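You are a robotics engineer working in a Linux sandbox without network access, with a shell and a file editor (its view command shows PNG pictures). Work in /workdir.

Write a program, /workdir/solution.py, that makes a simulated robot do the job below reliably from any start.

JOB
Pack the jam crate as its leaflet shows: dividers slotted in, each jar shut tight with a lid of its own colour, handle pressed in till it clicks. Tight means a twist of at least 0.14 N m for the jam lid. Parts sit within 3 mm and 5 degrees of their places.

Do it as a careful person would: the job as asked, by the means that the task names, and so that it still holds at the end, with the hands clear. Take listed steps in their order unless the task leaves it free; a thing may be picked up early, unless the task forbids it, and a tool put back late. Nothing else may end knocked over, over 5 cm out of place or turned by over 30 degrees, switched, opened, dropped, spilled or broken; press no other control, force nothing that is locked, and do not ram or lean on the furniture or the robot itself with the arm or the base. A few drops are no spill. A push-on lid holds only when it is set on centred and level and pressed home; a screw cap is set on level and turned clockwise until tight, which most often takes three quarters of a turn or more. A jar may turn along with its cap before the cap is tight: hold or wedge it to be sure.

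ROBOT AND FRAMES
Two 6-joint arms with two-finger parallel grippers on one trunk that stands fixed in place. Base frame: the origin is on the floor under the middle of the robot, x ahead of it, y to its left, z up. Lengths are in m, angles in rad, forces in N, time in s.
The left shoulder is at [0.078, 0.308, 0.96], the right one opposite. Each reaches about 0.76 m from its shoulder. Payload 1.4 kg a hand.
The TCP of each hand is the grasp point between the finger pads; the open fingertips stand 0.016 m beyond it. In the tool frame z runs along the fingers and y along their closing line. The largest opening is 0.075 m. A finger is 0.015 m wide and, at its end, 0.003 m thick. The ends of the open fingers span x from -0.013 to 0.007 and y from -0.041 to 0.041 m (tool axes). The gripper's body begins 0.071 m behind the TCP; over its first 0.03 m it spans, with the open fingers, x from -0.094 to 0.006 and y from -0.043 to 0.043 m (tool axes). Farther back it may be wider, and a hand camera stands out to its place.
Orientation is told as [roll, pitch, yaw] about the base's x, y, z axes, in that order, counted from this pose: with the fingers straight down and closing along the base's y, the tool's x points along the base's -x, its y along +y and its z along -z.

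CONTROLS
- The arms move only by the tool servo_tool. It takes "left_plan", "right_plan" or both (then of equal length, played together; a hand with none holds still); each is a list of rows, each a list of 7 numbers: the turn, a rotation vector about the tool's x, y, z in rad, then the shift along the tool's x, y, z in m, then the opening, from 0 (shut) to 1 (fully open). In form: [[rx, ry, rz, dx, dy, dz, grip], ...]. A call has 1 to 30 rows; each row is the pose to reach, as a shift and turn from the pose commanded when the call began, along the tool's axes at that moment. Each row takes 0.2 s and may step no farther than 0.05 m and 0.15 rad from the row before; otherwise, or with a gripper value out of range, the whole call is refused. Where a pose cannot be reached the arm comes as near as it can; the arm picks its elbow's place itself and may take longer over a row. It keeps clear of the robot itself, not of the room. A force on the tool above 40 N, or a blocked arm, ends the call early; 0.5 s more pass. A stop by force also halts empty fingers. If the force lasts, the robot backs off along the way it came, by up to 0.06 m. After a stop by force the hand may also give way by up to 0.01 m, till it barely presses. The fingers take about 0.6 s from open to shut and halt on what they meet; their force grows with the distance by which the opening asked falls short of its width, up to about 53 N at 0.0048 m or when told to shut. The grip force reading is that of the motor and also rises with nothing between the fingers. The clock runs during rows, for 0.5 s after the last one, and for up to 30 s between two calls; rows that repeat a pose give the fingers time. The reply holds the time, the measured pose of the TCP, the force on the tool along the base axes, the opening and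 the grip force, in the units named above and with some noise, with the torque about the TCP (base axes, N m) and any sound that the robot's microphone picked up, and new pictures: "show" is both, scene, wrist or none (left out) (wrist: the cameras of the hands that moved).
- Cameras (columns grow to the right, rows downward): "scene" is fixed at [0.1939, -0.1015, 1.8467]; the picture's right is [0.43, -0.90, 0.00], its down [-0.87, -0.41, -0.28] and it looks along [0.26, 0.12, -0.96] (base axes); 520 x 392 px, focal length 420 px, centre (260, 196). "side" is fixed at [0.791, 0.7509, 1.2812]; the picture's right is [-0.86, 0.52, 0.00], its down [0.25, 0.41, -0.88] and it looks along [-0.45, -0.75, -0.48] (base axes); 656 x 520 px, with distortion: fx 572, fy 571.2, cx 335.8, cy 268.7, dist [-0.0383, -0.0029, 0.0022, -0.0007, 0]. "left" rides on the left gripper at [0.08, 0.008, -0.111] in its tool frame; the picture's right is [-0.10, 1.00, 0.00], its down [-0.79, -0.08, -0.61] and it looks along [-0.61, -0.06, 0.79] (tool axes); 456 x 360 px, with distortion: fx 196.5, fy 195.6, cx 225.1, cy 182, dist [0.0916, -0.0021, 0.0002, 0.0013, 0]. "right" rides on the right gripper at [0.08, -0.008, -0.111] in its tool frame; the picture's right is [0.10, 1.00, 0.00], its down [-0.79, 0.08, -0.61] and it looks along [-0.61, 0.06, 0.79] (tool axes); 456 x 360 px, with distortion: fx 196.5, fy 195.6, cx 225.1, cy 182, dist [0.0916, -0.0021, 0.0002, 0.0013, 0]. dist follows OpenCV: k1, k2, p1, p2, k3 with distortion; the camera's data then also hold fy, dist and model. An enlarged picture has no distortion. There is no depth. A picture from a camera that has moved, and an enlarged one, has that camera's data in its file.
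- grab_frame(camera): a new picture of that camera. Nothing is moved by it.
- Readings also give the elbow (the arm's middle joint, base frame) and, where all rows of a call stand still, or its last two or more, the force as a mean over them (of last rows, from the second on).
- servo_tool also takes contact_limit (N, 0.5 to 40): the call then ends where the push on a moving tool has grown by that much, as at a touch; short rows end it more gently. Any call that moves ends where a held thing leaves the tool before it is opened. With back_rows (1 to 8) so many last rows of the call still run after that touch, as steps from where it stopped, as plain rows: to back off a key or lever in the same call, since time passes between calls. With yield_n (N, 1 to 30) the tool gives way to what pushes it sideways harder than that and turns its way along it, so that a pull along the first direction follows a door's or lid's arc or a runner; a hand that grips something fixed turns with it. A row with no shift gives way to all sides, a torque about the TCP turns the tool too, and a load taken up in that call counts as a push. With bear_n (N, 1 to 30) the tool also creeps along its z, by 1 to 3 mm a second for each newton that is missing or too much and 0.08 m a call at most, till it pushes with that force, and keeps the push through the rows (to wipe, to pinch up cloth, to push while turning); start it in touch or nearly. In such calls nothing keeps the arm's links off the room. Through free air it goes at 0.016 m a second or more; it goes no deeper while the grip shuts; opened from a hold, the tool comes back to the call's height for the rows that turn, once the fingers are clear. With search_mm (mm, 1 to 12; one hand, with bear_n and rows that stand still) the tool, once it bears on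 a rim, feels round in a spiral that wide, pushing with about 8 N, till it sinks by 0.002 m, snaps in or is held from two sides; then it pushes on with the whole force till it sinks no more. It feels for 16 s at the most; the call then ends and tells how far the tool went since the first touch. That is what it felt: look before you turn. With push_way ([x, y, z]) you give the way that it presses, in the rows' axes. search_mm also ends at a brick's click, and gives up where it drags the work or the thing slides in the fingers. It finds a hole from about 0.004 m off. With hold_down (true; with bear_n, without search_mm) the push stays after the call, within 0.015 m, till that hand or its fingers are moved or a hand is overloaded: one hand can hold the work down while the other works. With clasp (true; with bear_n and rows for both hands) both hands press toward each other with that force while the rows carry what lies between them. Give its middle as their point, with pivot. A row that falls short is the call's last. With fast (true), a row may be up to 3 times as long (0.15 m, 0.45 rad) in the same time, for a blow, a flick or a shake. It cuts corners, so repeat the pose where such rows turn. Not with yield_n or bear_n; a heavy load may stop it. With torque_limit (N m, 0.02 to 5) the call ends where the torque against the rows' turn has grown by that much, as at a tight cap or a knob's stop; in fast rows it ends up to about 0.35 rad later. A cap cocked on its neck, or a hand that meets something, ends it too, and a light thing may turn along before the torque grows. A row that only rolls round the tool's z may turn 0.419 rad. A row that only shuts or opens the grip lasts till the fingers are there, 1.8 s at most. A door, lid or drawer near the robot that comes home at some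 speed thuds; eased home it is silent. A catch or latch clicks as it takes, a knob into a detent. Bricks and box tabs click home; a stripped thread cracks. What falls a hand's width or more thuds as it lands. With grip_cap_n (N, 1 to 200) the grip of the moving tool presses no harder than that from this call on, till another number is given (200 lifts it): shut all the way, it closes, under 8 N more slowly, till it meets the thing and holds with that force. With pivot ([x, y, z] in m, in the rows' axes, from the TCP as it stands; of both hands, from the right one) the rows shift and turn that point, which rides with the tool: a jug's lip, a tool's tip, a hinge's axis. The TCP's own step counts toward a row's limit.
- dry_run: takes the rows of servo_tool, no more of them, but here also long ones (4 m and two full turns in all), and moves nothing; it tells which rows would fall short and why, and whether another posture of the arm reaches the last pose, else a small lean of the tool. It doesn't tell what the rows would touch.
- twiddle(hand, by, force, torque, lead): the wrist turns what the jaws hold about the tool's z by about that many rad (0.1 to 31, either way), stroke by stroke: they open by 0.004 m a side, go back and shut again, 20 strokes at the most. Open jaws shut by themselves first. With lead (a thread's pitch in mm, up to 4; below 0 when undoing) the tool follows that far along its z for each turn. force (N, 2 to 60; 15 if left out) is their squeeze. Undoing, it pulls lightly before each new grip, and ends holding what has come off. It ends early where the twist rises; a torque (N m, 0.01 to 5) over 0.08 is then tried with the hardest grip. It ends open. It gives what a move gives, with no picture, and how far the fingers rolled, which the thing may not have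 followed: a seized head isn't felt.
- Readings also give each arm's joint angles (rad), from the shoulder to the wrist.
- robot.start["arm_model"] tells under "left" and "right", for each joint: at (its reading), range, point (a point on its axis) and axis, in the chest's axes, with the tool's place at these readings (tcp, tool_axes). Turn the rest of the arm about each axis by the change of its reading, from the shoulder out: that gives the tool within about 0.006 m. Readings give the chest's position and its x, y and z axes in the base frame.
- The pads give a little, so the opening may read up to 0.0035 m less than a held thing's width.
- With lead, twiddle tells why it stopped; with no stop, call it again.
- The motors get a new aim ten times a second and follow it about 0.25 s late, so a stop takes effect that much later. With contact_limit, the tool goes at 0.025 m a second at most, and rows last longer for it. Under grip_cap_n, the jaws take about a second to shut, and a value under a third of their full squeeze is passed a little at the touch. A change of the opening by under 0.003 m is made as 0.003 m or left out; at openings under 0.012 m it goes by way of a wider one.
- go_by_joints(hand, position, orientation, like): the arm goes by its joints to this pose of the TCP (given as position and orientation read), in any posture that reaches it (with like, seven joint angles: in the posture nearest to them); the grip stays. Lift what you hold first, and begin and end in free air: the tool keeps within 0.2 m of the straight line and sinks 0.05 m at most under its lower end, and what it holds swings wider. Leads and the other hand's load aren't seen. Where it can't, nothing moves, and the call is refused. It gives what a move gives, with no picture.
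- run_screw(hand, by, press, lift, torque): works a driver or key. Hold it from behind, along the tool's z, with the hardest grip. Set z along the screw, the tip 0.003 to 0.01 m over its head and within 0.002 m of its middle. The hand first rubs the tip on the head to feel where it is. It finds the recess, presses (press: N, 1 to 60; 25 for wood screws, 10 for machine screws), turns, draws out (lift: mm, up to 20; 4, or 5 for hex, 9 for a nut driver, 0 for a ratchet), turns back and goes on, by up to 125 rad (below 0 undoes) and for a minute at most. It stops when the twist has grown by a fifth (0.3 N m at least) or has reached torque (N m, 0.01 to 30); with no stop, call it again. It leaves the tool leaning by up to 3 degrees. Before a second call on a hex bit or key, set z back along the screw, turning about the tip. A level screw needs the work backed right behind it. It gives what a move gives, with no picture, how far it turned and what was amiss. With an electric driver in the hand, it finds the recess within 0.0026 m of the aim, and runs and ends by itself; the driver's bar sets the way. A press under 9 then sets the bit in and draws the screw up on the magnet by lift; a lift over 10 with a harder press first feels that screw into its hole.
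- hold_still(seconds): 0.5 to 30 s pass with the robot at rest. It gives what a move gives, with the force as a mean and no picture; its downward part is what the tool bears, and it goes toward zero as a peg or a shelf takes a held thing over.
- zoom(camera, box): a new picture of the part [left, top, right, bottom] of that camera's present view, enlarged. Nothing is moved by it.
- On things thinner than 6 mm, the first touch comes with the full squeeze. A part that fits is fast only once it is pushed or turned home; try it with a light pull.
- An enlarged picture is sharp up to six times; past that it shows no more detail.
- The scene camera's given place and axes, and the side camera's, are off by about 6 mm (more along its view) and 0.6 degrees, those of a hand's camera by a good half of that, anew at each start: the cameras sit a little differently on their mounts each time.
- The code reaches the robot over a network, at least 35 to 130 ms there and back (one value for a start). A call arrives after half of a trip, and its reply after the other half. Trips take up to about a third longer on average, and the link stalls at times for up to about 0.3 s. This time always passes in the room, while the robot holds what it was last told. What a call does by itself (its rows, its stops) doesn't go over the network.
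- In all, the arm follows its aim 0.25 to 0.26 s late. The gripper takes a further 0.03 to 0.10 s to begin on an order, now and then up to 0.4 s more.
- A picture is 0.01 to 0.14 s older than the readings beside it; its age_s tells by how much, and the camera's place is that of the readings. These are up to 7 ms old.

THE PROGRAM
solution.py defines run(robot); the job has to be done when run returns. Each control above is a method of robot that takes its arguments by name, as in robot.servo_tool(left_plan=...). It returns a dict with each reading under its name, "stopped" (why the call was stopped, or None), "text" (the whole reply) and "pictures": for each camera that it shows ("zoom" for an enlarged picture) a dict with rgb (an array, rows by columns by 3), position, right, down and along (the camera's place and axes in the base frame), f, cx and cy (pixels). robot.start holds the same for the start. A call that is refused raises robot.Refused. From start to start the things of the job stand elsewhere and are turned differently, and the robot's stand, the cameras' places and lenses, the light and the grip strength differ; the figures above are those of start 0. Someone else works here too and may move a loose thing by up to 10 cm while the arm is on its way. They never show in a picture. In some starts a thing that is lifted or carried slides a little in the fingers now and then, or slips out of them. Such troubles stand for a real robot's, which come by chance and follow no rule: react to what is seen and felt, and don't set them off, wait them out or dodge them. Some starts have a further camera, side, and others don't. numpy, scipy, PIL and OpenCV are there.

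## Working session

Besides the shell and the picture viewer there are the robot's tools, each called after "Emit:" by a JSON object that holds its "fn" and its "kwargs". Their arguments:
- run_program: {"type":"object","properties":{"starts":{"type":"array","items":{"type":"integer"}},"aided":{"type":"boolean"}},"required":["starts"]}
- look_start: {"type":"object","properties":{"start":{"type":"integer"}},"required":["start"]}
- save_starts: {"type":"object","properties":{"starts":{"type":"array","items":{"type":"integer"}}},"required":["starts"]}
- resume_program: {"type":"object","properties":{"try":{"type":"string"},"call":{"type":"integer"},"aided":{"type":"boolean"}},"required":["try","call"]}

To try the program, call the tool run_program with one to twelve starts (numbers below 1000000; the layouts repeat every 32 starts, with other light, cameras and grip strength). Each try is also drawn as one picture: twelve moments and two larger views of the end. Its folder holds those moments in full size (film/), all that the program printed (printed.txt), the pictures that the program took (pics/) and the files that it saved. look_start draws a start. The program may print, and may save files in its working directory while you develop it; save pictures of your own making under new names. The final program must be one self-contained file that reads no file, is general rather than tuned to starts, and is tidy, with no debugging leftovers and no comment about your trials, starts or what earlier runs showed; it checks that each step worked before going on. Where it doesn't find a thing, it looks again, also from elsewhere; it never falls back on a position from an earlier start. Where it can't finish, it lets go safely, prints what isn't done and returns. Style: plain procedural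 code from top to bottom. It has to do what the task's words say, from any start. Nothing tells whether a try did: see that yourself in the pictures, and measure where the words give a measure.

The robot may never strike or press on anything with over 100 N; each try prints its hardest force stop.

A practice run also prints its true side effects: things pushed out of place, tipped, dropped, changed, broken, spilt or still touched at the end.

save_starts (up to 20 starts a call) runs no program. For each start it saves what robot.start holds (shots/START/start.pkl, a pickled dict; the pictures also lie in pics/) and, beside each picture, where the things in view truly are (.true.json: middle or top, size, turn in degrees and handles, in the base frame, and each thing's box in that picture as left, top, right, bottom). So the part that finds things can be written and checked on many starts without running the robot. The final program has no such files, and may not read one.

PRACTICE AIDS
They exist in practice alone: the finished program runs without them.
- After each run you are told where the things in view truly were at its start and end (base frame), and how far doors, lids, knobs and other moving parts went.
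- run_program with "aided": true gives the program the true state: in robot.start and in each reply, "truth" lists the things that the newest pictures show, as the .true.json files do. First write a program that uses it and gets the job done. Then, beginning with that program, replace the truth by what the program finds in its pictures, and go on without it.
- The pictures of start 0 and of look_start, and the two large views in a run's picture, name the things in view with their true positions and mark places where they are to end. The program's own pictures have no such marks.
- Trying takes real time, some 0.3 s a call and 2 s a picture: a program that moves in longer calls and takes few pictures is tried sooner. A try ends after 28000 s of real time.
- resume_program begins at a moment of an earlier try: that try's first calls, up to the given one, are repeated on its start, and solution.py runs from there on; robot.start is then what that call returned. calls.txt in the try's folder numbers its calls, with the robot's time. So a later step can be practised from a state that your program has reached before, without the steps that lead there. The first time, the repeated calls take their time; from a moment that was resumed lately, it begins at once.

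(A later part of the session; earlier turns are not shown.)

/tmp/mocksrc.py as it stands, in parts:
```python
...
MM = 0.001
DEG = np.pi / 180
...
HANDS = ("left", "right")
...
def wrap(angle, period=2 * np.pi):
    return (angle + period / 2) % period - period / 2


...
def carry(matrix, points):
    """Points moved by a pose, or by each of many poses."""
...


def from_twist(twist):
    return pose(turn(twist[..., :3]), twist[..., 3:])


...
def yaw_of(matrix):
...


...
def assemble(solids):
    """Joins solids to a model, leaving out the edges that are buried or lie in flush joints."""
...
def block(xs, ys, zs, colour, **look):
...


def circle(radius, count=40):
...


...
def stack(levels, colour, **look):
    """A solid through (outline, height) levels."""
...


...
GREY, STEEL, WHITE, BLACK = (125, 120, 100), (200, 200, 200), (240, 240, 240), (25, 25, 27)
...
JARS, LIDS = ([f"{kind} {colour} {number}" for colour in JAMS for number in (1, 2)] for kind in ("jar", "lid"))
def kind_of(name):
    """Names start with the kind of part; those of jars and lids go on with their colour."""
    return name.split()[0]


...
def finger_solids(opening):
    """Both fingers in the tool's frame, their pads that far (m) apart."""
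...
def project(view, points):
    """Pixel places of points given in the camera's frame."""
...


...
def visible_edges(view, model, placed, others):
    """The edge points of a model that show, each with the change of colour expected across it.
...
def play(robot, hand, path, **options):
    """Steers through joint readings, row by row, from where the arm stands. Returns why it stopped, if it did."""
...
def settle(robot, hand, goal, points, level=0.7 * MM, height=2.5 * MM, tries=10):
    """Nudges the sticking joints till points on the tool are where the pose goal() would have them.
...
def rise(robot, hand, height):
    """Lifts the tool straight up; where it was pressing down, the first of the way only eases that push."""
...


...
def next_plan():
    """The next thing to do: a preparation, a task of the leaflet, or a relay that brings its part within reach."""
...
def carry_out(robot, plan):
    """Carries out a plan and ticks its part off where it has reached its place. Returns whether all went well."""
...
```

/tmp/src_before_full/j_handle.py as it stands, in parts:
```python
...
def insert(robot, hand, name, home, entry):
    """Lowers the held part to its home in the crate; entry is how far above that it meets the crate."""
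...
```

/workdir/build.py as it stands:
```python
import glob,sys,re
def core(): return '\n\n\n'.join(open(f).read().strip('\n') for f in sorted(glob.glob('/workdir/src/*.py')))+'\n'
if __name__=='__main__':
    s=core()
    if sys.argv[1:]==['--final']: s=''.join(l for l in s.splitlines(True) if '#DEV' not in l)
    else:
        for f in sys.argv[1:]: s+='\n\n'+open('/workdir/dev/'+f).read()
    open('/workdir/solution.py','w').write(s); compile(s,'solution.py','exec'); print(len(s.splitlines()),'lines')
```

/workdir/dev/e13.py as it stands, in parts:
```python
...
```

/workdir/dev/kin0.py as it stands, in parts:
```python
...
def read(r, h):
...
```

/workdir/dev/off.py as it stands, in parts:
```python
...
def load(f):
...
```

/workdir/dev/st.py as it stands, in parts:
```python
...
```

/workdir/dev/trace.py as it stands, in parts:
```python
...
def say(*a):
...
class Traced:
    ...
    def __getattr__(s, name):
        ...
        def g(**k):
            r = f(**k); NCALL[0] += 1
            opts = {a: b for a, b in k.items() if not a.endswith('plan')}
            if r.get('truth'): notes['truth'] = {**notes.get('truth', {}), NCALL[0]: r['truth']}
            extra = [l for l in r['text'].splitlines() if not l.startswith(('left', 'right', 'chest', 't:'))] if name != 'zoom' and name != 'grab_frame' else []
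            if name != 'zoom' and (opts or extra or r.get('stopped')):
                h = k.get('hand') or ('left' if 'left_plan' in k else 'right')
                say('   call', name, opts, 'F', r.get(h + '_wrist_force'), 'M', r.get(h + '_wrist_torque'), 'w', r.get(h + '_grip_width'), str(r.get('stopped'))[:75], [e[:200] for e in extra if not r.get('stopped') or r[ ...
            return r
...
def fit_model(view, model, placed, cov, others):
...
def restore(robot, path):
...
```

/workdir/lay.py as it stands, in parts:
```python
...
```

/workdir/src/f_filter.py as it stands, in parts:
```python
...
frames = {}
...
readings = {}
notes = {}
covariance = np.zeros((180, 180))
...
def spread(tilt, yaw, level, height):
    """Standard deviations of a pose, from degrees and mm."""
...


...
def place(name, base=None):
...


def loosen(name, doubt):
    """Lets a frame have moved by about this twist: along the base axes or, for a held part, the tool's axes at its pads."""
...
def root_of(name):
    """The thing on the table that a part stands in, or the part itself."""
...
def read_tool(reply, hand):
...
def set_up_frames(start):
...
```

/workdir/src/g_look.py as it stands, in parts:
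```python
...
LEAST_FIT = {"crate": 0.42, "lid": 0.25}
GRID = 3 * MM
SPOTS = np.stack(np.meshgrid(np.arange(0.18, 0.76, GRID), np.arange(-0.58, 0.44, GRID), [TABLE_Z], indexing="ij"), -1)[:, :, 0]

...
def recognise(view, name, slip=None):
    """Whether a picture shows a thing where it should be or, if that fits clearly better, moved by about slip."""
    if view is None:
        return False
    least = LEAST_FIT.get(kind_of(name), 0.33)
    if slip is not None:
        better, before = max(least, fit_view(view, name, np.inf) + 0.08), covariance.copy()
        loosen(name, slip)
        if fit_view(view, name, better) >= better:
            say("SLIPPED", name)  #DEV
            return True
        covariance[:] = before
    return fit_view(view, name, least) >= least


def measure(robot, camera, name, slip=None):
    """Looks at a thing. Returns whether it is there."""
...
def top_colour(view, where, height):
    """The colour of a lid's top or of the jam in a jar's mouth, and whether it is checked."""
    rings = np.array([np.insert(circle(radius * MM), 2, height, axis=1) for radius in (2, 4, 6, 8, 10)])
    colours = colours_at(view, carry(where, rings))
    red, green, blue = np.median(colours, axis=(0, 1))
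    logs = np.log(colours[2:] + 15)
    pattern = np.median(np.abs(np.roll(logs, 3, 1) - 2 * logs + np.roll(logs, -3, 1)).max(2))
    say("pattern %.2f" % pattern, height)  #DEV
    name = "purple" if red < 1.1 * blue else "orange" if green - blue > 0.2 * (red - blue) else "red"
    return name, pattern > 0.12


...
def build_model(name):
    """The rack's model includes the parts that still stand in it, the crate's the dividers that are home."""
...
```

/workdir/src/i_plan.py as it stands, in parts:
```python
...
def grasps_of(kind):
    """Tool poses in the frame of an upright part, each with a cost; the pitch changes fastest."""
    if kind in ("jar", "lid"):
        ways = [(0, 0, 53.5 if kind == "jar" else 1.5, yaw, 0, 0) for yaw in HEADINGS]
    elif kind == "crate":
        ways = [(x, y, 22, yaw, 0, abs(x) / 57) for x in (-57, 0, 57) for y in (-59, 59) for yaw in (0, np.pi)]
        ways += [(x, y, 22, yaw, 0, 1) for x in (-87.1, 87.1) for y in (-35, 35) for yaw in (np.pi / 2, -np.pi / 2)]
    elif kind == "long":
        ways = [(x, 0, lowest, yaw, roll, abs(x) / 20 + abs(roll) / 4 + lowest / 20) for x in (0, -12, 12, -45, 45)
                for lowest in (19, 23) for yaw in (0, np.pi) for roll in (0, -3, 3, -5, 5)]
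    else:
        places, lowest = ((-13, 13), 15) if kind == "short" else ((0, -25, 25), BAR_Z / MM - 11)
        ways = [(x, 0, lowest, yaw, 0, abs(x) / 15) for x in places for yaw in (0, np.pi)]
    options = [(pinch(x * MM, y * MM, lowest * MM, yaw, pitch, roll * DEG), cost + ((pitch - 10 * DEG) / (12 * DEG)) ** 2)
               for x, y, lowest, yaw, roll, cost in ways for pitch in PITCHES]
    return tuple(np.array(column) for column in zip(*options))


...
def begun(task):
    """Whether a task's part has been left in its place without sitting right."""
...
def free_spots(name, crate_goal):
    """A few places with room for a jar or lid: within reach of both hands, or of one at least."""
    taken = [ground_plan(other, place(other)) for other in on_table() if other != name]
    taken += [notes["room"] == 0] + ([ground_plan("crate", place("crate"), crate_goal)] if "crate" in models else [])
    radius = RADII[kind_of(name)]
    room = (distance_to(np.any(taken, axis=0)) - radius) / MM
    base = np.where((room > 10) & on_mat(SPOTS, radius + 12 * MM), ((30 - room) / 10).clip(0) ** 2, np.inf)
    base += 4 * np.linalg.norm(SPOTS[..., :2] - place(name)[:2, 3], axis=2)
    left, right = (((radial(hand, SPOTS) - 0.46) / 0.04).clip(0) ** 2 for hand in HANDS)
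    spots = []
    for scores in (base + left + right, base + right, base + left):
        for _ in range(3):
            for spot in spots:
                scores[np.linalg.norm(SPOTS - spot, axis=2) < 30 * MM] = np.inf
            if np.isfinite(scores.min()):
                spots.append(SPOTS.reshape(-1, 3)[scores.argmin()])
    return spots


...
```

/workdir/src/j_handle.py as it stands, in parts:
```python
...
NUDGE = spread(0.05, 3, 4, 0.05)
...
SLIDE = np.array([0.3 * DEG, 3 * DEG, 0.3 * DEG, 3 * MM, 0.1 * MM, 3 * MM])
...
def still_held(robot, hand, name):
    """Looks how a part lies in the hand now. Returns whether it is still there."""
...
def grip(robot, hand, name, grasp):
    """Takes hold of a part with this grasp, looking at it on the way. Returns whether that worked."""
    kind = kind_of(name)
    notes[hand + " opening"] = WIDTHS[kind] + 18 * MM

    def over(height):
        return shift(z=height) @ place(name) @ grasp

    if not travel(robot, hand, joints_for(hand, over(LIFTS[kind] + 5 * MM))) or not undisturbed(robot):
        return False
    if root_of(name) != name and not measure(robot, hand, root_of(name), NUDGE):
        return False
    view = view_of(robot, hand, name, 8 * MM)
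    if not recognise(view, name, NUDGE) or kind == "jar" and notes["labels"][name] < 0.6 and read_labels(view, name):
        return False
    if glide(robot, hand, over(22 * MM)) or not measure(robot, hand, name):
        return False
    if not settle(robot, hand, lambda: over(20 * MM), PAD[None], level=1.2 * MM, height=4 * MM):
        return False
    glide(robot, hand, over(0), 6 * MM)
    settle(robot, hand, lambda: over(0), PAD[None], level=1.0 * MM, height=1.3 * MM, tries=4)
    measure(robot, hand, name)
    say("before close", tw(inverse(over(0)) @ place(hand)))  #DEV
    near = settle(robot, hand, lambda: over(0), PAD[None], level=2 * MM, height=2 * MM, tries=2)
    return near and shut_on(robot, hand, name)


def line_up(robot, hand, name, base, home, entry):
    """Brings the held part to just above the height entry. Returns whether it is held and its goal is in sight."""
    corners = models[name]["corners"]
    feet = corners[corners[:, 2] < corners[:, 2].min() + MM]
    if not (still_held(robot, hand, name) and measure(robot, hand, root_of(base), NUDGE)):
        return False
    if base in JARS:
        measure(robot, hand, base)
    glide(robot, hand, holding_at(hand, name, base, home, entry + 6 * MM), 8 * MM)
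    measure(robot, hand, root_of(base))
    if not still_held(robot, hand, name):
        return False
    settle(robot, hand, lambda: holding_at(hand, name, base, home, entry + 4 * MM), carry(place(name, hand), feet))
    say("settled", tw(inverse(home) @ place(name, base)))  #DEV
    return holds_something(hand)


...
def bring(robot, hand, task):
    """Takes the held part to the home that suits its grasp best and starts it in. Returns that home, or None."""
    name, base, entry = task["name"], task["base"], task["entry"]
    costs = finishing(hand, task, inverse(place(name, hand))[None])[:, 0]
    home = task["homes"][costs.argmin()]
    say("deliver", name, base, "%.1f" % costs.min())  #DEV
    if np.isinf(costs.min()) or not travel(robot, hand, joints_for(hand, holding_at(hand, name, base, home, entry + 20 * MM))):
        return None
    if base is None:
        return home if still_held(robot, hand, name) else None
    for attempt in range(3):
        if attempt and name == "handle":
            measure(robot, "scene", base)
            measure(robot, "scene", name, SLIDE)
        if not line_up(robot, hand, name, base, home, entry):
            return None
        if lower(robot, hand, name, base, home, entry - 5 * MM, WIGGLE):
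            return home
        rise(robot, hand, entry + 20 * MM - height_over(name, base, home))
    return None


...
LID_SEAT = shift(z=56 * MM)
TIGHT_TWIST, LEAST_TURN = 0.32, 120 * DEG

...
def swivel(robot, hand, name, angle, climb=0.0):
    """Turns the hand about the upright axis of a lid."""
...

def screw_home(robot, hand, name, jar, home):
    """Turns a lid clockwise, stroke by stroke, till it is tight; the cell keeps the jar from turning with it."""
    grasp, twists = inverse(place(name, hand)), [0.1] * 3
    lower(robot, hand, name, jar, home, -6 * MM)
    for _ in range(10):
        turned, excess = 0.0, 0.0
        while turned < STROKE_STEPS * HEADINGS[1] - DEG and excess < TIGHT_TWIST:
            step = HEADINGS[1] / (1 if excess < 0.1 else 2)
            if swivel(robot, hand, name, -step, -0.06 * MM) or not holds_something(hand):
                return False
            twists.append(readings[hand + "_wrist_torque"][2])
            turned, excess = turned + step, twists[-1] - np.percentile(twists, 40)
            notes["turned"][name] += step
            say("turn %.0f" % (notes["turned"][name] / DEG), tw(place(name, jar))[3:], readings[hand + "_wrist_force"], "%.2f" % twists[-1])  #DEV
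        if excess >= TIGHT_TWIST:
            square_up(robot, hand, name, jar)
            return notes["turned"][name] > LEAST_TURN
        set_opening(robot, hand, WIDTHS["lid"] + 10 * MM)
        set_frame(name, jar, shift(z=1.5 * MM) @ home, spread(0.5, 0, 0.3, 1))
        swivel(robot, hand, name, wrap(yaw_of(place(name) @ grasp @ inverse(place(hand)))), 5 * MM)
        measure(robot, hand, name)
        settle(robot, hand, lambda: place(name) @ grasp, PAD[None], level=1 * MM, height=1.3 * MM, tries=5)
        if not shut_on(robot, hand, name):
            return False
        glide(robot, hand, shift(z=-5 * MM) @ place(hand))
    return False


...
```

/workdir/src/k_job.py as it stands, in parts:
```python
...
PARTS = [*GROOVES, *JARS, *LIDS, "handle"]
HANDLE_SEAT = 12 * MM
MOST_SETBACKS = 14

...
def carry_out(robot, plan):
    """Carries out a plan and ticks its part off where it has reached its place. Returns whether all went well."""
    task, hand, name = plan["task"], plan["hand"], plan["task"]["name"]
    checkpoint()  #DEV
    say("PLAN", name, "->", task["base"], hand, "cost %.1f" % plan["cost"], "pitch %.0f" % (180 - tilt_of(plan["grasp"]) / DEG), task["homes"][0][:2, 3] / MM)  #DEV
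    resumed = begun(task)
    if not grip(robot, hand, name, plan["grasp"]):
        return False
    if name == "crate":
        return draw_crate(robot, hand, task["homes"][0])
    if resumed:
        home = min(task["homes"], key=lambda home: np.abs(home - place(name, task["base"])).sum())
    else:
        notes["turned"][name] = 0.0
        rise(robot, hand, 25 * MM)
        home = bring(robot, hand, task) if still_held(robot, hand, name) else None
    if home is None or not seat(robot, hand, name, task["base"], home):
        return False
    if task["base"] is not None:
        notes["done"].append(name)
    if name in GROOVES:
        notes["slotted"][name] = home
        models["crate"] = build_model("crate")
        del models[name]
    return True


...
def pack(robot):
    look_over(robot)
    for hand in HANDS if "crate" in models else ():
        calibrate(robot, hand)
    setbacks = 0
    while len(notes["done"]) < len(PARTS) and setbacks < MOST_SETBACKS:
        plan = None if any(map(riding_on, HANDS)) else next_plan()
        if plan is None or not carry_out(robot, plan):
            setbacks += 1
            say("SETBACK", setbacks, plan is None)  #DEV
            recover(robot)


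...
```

```bash
cd /workdir && python3 - <<'E'
import re
p='dev/trace.py'; s=open(p).read()
s=s.replace("if not l.startswith(('left', 'right', 'chest', 't:'))","if not l.startswith(('left', 'right', 'chest', 't:', 'stops so far', 'truth'))")
open(p,'w').write(s)
E
cat > dev/e14.py <<'E'
def truth_of(name):
    t = notes['truth'][max(notes['truth'])]; c = place(name)[:2, 3]
    key = {'jar': 'jar', 'lid': 'lid', 'crate': 'crate'}[kind_of(name)]
    t = [x for x in t if key in x['name'] and (key == 'lid' or 'lid' not in x['name'])]
    return min(t, key=lambda x: np.linalg.norm(np.array(x['centre'][:2]) - c))['yaw'] if t else None
def square_up(robot, hand, lid, jar):
    y0 = None
    for k in range(10):
        ok = measure(robot, hand, "crate", NUDGE)
        y = np.array([yaw_of(read_tool(readings, hand)), yaw_of(place(hand, 'crate'))]) / DEG
        y0 = y if y0 is None else y0
        print(jar, k, 'read/est', wrap(y - y0, 360), 'truth jar lid crate', truth_of(jar), truth_of(lid), truth_of('crate'), 'Mz', readings[hand + '_wrist_torque'][2], ok)
        swivel(robot, hand, lid, 1.5 * DEG if k else 3 * DEG)
def run(robot):
    robot = Traced(robot)
    import pickle
    set_up_frames(pickle.load(open('/workdir/shots/9/start.pkl', 'rb')))
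    restore(robot, '/workdir/runs/021_start9/state0453.pkl')
    for k in range(3):
        carry_out(robot, next_plan())
E
grep -n "def run" -A8 dev/e13.py; python3 build.py trace.py e14.py
```

```text
2:def run(robot):
3-    import pickle, json
4-    set_up_frames(robot.start)
5-    for h in HANDS: park(robot,h)
6-    hand='right'; out=[]
7-    hover_over(robot,hand,np.array([0.45,-0.15,TABLE_Z]),0.2)
8-    now=read_tool(readings,hand)
9-    for y in (-0.42,-0.3,-0.2,-0.1,0,0.07,0.14,0.2):
10-      for z in (0.755,0.80,0.88):
1827 lines
```

Emit:
{"fn": "resume_program", "kwargs": {"try": "021_start9", "call": 453, "aided": true}}

```text
start 9: the program ran to its end; ended at 807 s after 368 calls; force stops 0; side effects: none; picture: runs/022_start9/film.png
truly, at the start (base frame, m): jam crate middle [0.515, -0.08, 0.76], turned -90.0 degrees; short divider middle [0.53, -0.228, 0.763], turned 1.0 degrees; short divider middle [0.531, -0.268, 0.763], turned 1.0 degrees; long divider middle [0.532, -0.308, 0.763], turned 1.0 degrees; strawberry jam jar middle [0.319, 0.202, 0.773], turned 112.0 degrees; strawberry jam jar middle [0.505, 0.209, 0.773], turned -57.0 degrees; apricot jam jar middle [0.481, 0.104, 0.773], turned 24.0 degrees; apricot jam jar middle [0.415, 0.22, 0.773], turned -137.0 degrees; damson jam jar middle [0.562, 0.072, 0.773], turned 23.0 degrees; damson jam jar middle [0.348, 0.107, 0.773], turned 167.0 degrees; jam lid middle [0.409, -0.104, 0.747], turned -79.0 degrees; jam lid middle [0.366, -0.387, 0.747], turned -149.0 degrees; jam lid middle [0.334, 0.013, 0.747], turned -39.0 degrees; jam lid middle [0.356, -0.22, 0.747], turned -31.0 degrees; jam lid middle [0.338, -0.291, 0.747], turned -140.0 degrees; jam lid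 middle [0.337, -0.105, 0.747], turned -120.0 degrees
truly, at the end (base frame, m): jam crate middle [0.456, -0.09, 0.76], turned -93.0 degrees; short divider middle [0.457, -0.062, 0.762], turned -3.0 degrees; short divider middle [0.454, -0.118, 0.762], turned -3.0 degrees; long divider middle [0.455, -0.09, 0.762], turned 87.0 degrees; strawberry jam jar middle [0.431, -0.032, 0.778], turned 90.0 degrees; strawberry jam jar middle [0.487, -0.035, 0.778], turned -88.0 degrees; apricot jam jar middle [0.485, -0.093, 0.778], turned -93.0 degrees; apricot jam jar middle [0.428, -0.089, 0.778], turned -93.0 degrees; damson jam jar middle [0.424, -0.145, 0.778], turned -90.0 degrees; damson jam jar middle [0.482, -0.148, 0.778], turned 87.0 degrees; jam lid middle [0.431, -0.032, 0.808], turned 78.0 degrees; jam lid middle [0.487, -0.035, 0.808], turned -78.0 degrees; jam lid middle [0.334, 0.013, 0.747], turned -39.0 degrees; jam lid middle [0.356, -0.22, 0.747], turned -31.0 degrees; jam lid middle [0.424, -0.145, 0.808], turned 24.0 degrees; jam lid middle [0.337, -0.105, 0.747], turned -120.0 degrees
jar red 2 0 read/est [0. 0.] truth jar lid crate 81.0 69.0 -93.0 Mz 0.69 True
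jar red 2 1 read/est [0.5 0.6] truth jar lid crate 82.0 69.0 -93.0 Mz 0.19 True
jar red 2 2 read/est [0.9 1. ] truth jar lid crate 82.0 69.0 -93.0 Mz 0.12 True
jar red 2 3 read/est [1.7 1.8] truth jar lid crate 83.0 70.0 -93.0 Mz -0.02 True
jar red 2 4 read/est [3.2 3.3] truth jar lid crate 84.0 71.0 -93.0 Mz -0.09 True
jar red 2 5 read/est [4.8 4.7] truth jar lid crate 86.0 73.0 -93.0 Mz -0.05 True
jar red 2 6 read/est [5.7 5.7] truth jar lid crate 86.0 74.0 -93.0 Mz -0.06 True
jar red 2 7 read/est [7.3 7.2] truth jar lid crate 88.0 75.0 -93.0 Mz -0.2 True
jar red 2 8 read/est [8.3 8.2] truth jar lid crate 89.0 77.0 -93.0 Mz -0.15 True
jar red 2 9 read/est [9.9 9.9] truth jar lid crate 91.0 78.0 -93.0 Mz -0.26 True
jar purple 1 0 read/est [0. 0.] truth jar lid crate -99.0 14.0 -93.0 Mz 0.44 True
jar purple 1 1 read/est [0.7 0.7] truth jar lid crate -98.0 15.0 -93.0 Mz 0.04 True
jar purple 1 2 read/est [1.5 1.5] truth jar lid crate -98.0 16.0 -93.0 Mz -0.1 True
jar purple 1 3 read/est [2.6 2.6] truth jar lid crate -96.0 17.0 -93.0 Mz -0.07 True
jar purple 1 4 read/est [4.2 4.2] truth jar lid crate -95.0 18.0 -93.0 Mz -0.09 True
jar purple 1 5 read/est [5.6 5.5] truth jar lid crate -93.0 20.0 -93.0 Mz -0.03 True
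jar purple 1 6 read/est [6.7 6.6] truth jar lid crate -92.0 21.0 -93.0 Mz -0.18 True
jar purple 1 7 read/est [7.9 7.8] truth jar lid crate -91.0 22.0 -93.0 Mz -0.24 True
jar purple 1 8 read/est [9.2 9. ] truth jar lid crate -90.0 23.0 -93.0 Mz -0.15 True
jar purple 1 9 read/est [10.8 10.6] truth jar lid crate -88.0 25.0 -93.0 Mz -0.12 True
jar red 1 0 read/est [0. 0.] truth jar lid crate -99.0 -89.0 -93.0 Mz 0.54 True
jar red 1 1 read/est [0.6 0.5] truth jar lid crate -99.0 -88.0 -93.0 Mz 0.17 True
jar red 1 2 read/est [1.3 1.1] truth jar lid crate -98.0 -88.0 -93.0 Mz 0.03 True
jar red 1 3 read/est [2.1 1.9] truth jar lid crate -98.0 -87.0 -93.0 Mz -0.14 True
jar red 1 4 read/est [3.5 3.2] truth jar lid crate -96.0 -86.0 -93.0 Mz -0.09 True
jar red 1 5 read/est [5.3 4.9] truth jar lid crate -94.0 -84.0 -93.0 Mz -0.03 True
jar red 1 6 read/est [6.5 6.3] truth jar lid crate -93.0 -83.0 -93.0 Mz -0.16 True
jar red 1 7 read/est [8.2 7.9] truth jar lid crate -91.0 -81.0 -93.0 Mz -0.05 True
jar red 1 8 read/est [9.6 9.3] truth jar lid crate -90.0 -80.0 -93.0 Mz -0.02 True
jar red 1 9 read/est [11.  10.8] truth jar lid crate -89.0 -78.0 -93.0 Mz -0.12 True
```

```bash
cd /workdir
cat > dev/refit.py <<'E'
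"""offline refit helpers: F=fits(run); refit(run,f,extra_cov,more_others)"""
from st import *
def fits(run): return pickle.load(open(f'/workdir/runs/{run}/fits.pkl','rb'))
def view_for(run,f):
    im=cv2.imread(f'/workdir/runs/{run}/raw{f["n"]:04d}.jpg')[:,:,::-1].astype(np.float32)
    return dict(camera=f['camera'],image=np.ascontiguousarray(im),f=f['f'],centre=f['centre'])
def mod(f,name):
    notes.update(racked=f['racked'],slotted=f['slotted'])
    return assemble(finger_solids(f['width'][name])) if name in HANDS else build_model(name)
def refit(run,f,extra=np.zeros(6),more=(),out=None,model=None):
    v=view_for(run,f); placed,cov=f['first']; m=model or mod(f,f['name'])
    others=[(mod(f,o),p) for o,p in f['others'].items()]+list(more)
    t,info,q=fit_model(v,m,placed,cov+2*np.diag(np.square(extra)),others)
    if out:
        P=placed@from_twist(t); i,cue,w=visible_edges(v,m,P,others); im=cv2.resize(v['image'][:,:,::-1].astype(np.uint8),None,fx=1.5,fy=1.5,interpolation=cv2.INTER_CUBIC)
        for u,c in zip(project(v,carry(P,m['point'][i])),cue.any(1)): cv2.circle(im,(int(((u[0]+.5)*1.5-.5)*16),int(((u[1]+.5)*1.5-.5)*16)),14,(0,255,0) if c else (255,0,255),-1,cv2.LINE_AA,4)
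        cv2.imwrite(out,im)
    return np.r_[t[:3]/DEG,t[3:]/MM].round(1),round(q,2)
E
cd dev && cat > /tmp/t1.py <<'E'
import sys; sys.path.insert(0,'/workdir/dev')
from refit import *
run='021_start4'; F=fits(run)
BODY=assemble([block((-94,6),(-43,43),(-85,-71),BLACK),stack([(circle(50,8)+(-44,0),z) for z in (-85,-280)],GREY)])
for f in F:
    if f['camera']=='scene camera' and 1470<f['n']<1540:
        more=[(BODY,f['others'][h]) for h in HANDS]
        ex=spread(.05,3,4,.05) if f['name']=='crate' else np.zeros(6)
        print(f['n'],f['name'],round(f['q'],2),refit(run,f,ex),refit(run,f,ex,more,f'/workdir/v/r{f["n"]}.jpg'))
for f in F:
    if f['name']=='jar purple 2' and f['n'] in (327,334,339,341,345,441,456,466,472,658):
        print(f['n'],round(f['q'],2),refit(run,f),refit(run,f,np.array([0,0,12*DEG,0,0,0])))
E
python3 /tmp/t1.py
```

```text
1481 crate 0.24 (array([-0.1,  0.1, -2.3, -0.9,  4.3,  0.5]), np.float64(0.56)) (array([-0.1,  0.1, -2.3, -0.9,  4.3,  0.7]), np.float64(0.58))
1482 handle 0.51 (array([-1.6, -1.5, -1. , 10.7, -6.5,  1.8]), np.float64(0.48)) (array([-1.6, -1.5, -1. , 10.7, -6.6,  2. ]), np.float64(0.54))
1513 crate 0.2 (array([-0. ,  0.1, -2.2, -0.5,  4.3,  0.3]), np.float64(0.54)) (array([-0.1,  0.1, -2.2, -0.5,  4.3,  0.5]), np.float64(0.59))
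1514 handle 0.46 (array([-0.6,  0.9, -0.5, -0.6, -3.4,  2.6]), np.float64(0.44)) (array([-0.7,  0.8, -0.5, -0.5, -3.8,  2.6]), np.float64(0.52))
327 0.71 (array([-0. , -0.3,  0.3,  0.1, -0.9,  0.9]), np.float64(0.7)) (array([-0. , -0.3,  0.4,  0.1, -0.9,  0.9]), np.float64(0.7))
334 0.5 (array([ 0.1,  0.1,  0.2, -0.8, -0.8,  1.2]), np.float64(0.5)) (array([ 0.1,  0.1,  0.7, -0.8, -0.7,  1.2]), np.float64(0.5))
339 0.38 (array([-0.8,  1. , -0.1, -0.5, -2.1,  0.5]), np.float64(0.39)) (array([-0.2,  0.2, 22.5,  0.1, -0.5,  0.9]), np.float64(0.53))
341 0.44 (array([-0. , -0.2,  0.6,  0.2,  0.1,  0.1]), np.float64(0.46)) (array([ 0.2, -0.5, 21.6,  0.4,  0.8,  0.3]), np.float64(0.57))
345 0.41 (array([-0.1, -0.2,  0.3,  0.3, -0.1,  0.1]), np.float64(0.41)) (array([-0. , -0.3, 21. ,  0.1,  0.7,  0.3]), np.float64(0.49))
441 0.48 (array([-0.7, -0.6,  0.3,  0.9,  2.2,  0.3]), np.float64(0.47)) (array([-0.7,  0.3, 20.2, -0.7,  3.2,  0.9]), np.float64(0.61))
456 0.53 (array([ 0.1, -0.1,  0.8,  0.1,  0.2, -0.5]), np.float64(0.53)) (array([ 0.1, -0.1, 19.7, -0. ,  0.2, -0.2]), np.float64(0.63))
466 0.56 (array([ 0.2, -0.1,  0.7,  0.3,  0.2,  0.2]), np.float64(0.56)) (array([ 0.3, -0.2, 18.4,  0.4,  0.3,  0.2]), np.float64(0.71))
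472 0.55 (array([ 0. , -0. , -0. , -0.1, -0. ,  0.1]), np.float64(0.55)) (array([ 0.1, -0.3, 18.6,  0.5,  0.1, -0.1]), np.float64(0.66))
658 0.55 (array([ 0.2,  0.1, -0.1, -0.2,  0.2,  0.1]), np.float64(0.55)) (array([-0.2,  0.2, 14.5, -0.3, -0.3,  0.2]), np.float64(0.66))
```

```bash
cd /workdir && python3 - <<'E'
def sub(p,a,b):
    s=open(p).read(); assert s.count(a)==1,(p,a,s.count(a)); open(p,'w').write(s.replace(a,b))
g,i,j,k='src/g_look.py','src/i_plan.py','src/j_handle.py','src/k_job.py'
sub(g,'''        loosen(name, slip)
''','''        loosen(name, slip)
        covariance[frames[name]["slot"], frames[name]["slot"]][2, 2] += JAR_SPIN ** 2 * (name in JARS)
''')
sub(g,'GRID = 3 * MM\n','JAR_SPIN = 12 * DEG\nGRID = 3 * MM\n')
sub(g,'pattern > 0.12','pattern > 0.18')
sub(i,'53.5 if kind == "jar" else 1.5','53.5 if kind == "jar" else 2.5')
s=open(j).read()
a=s.index('def square_up'); b=s.index('def screw_home')
s=s[:a]+'''def square_up(robot, hand, lid):
    """Turns a jar that is wound against the walls of its cell back, by its tight lid, to the middle of its play."""
    square = yaw_of(place(hand)) + JAR_PLAY
    for _ in range(5):
        if wrap(square - yaw_of(place(hand))) > 0.6 * DEG:
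            swivel(robot, hand, lid, wrap(square - yaw_of(place(hand))))
    say("askew %.1f" % (wrap(yaw_of(place(hand)) - square) / DEG))  #DEV


'''+s[b:]
open(j,'w').write(s)
sub(j,'square_up(robot, hand, name, jar)\n','square_up(robot, hand, name)\n            loosen("crate", 0.5 * NUDGE)\n')
sub(j,'TIGHT_TWIST, LEAST_TURN = 0.32, 120 * DEG','TIGHT_TWIST, LEAST_TURN, JAR_PLAY = 0.32, 120 * DEG, 6 * DEG')
sub(j,'''    if root_of(name) != name and not measure(robot, hand, root_of(name), NUDGE):
''','''    if root_of(name) != "crate":
        measure(robot, "scene", "crate", NUDGE)
    if root_of(name) != name and not measure(robot, hand, root_of(name), NUDGE):
''')
sub(j,'''    for attempt in range(3):
        if attempt and name == "handle":
            measure(robot, "scene", base)
            measure(robot, "scene", name, SLIDE)
        if not line_up''','''    for _ in range(3):
        if not line_up''')
sub(j,'''    if not still_held(robot, hand, name):
        return False
    settle(robot, hand, lambda: holding_at''','''    if not still_held(robot, hand, name):
        return False
    if name == "handle":
        measure(robot, "scene", base, NUDGE)
        measure(robot, "scene", name, SLIDE)
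    settle(robot, hand, lambda: holding_at''')
sub(k,'''    resumed = begun(task)
''','''    resumed = begun(task) and (name in LIDS or name == "handle")
''')
sub(k,'MOST_SETBACKS = 14','MOST_SETBACKS = 8')
sub(k,'''    setbacks = 0
    while len(notes["done"]) < len(PARTS) and setbacks < MOST_SETBACKS:
        plan = None if any(map(riding_on, HANDS)) else next_plan()
        if plan is None or not carry_out(robot, plan):
            setbacks += 1
            say("SETBACK", setbacks, plan is None)  #DEV
''','''    setbacks = []
    while len(notes["done"]) < len(PARTS) and setbacks.count(len(notes["done"])) < MOST_SETBACKS:
        plan = None if any(map(riding_on, HANDS)) else next_plan()
        if plan is None or not carry_out(robot, plan):
            setbacks.append(len(notes["done"]))
            say("SETBACK", len(setbacks), plan is None)  #DEV
''')
E
grep -n "long divider" runs/021_start2/trace.txt | sed -n 1,16p | cut -c1-150;  grep -n -B9 "DROPPED" runs/021_start2/trace.txt | cut -c1-260
```

```text
152:[187 196s] PLAN long divider -> crate right cost 3.1 pitch 11 [0. 0.]
155:[191 200s] fit right long divider q 0.87 n 86 moved [-0.1  0.  -0.  -0.3 -0.   0.3] other 0.87 
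156:[193 202s] fit right long divider q 0.91 n 86 moved [-0.1  0.1 -0.1 -0.6 -0.8  0.1]  
157:[197 204s] fit right long divider q 0.87 n 96 moved [0.  0.1 0.1 0.3 0.6 0.2]  
160:[201 208s] fit right long divider q 0.88 n 58 moved [ 1.2 -0.3  0.1  0.5  0.9 -0.5] other 0.87 
161:[201 208s] deliver long divider crate 0.9
162:[203 212s] fit right long divider q 0.77 n 55 moved [-0.3  3.5  0.1 -3.5 -0.8  3.5] other 0.65 
163:[203 212s] SLIPPED long divider
166:[207 214s] fit right long divider q 0.82 n 55 moved [-0.   2.2 -0.  -2.6 -0.4  2.5] other 0.83 
188:[237 240s] fit right long divider q 0.76 n 90 moved [ 0.1 -8.8 -0.3  2.8 -1.2 20.4] other 0.17 
189:[237 240s] SLIPPED long divider
190:[237 240s] LEFT AT long divider [ 0.1 -8.4 -0.5  2.5 -1.1 20.3]
208:[254 248s] PLAN long divider -> crate left cost 0.9 pitch 10 [0. 0.]
211:[258 256s] fit left  long divider q 0.69 n 114 moved [0.2 0.  0.2 0.3 0.7 1.2] other 0.77 
212:[260 258s] fit left  long divider q 0.69 n 113 moved [-0.  -0.1  0.   0.6  0.5 -0.6]  
213:[262 260s] fit left  long divider q 0.68 n 112 moved [-0.1 -0.1  0.1  0.8 -0.2 -0.8]  
456-[573 515s] PLAN jar orange 1 -> crate left cost 0.0 pitch 10 [ 0.  28.7]
457-[575 521s] bare {'jar purple 2': 0.07}
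458-[576 521s] fit left  jar orange 1 q 0.65 n 187 moved [-0.1 -0.2  0.   1.7 -1.1  1.3] other 0.65 
459-[578 522s] fit left  jar orange 1 q 0.61 n 183 moved [-0.   0.  -0.   0.5 -0.6 -0.3]  
460-[582 525s] fit left  jar orange 1 q 0.58 n 177 moved [-0.   0.   0.  -0.1  0.   0.2]  
461-[582 525s] before close [ 0.2 -0.2 -0.   1.1  0.9  0.3]
462-[583 526s] width 0.0339
463-[584 526s]    call servo_tool {} F [0.7, 0.0, -1.6] M [-0.04, -0.06, 0.02] w 0.0 stopped in row 4 (left hand): the held thing left the tool; the commanded p []
464-[586 530s] SETBACK 9 False
465:[587 531s] DROPPED jar orange 1
--
578-[727 655s] fit left  jar red 2 q 0.72 n 187 moved [ 0.1 -0.1  0.1  1.6  0.9  1.2] other 0.72 
579-[729 657s] fit left  jar red 2 q 0.61 n 184 moved [ 0.  -0.1  0.3  0.4  0.4 -0.1]  
580-[735 662s] fit left  jar red 2 q 0.60 n 181 moved [-0.   0.1  0.1 -0.3 -1.1  0.2]  
581-[735 662s] before close [ 0.1 -0.2 -0.1  0.2  0.6  0.1]
582-[736 663s] width 0.0336
583-[739 665s] fit left  jar red 2 q 0.65 n 168 moved [ 0.1  0.   0.4 -0.   0.2  0.2] other 0.65 
584-[739 665s] deliver jar red 2 crate 0.0
585-[740 665s]    call servo_tool {} F [4.8, 0.2, 1.8] M [-0.01, 0.12, 0.02] w 0.0 stopped in row 4 (left hand): the held thing left the tool; the commanded p []
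586-[740 666s] SETBACK 11 False
587:[741 668s] DROPPED jar red 2
```

```bash
cd /workdir && python3 - <<'E'
def sub(p,a,b):
    s=open(p).read(); assert s.count(a)==1,(p,a,s.count(a)); open(p,'w').write(s.replace(a,b))
k='src/k_job.py'
sub(k,'''    resumed = begun(task) and (name in LIDS or name == "handle")
''','''    entered = begun(task)
''')
sub(k,'''    if resumed:
''','''    if entered and (name in LIDS or name == "handle"):
''')
sub(k,'rise(robot, hand, 25 * MM)','rise(robot, hand, 25 * MM + entered * task["entry"])')
E
python3 build.py trace.py && python3 dev/mock.py - 3 5 2>&1 | tail
```

```text
1805 lines
The crate is packed.
start 3 sim 923 s real 9 s
The crate is packed.
start 5 sim 762 s real 6 s
```

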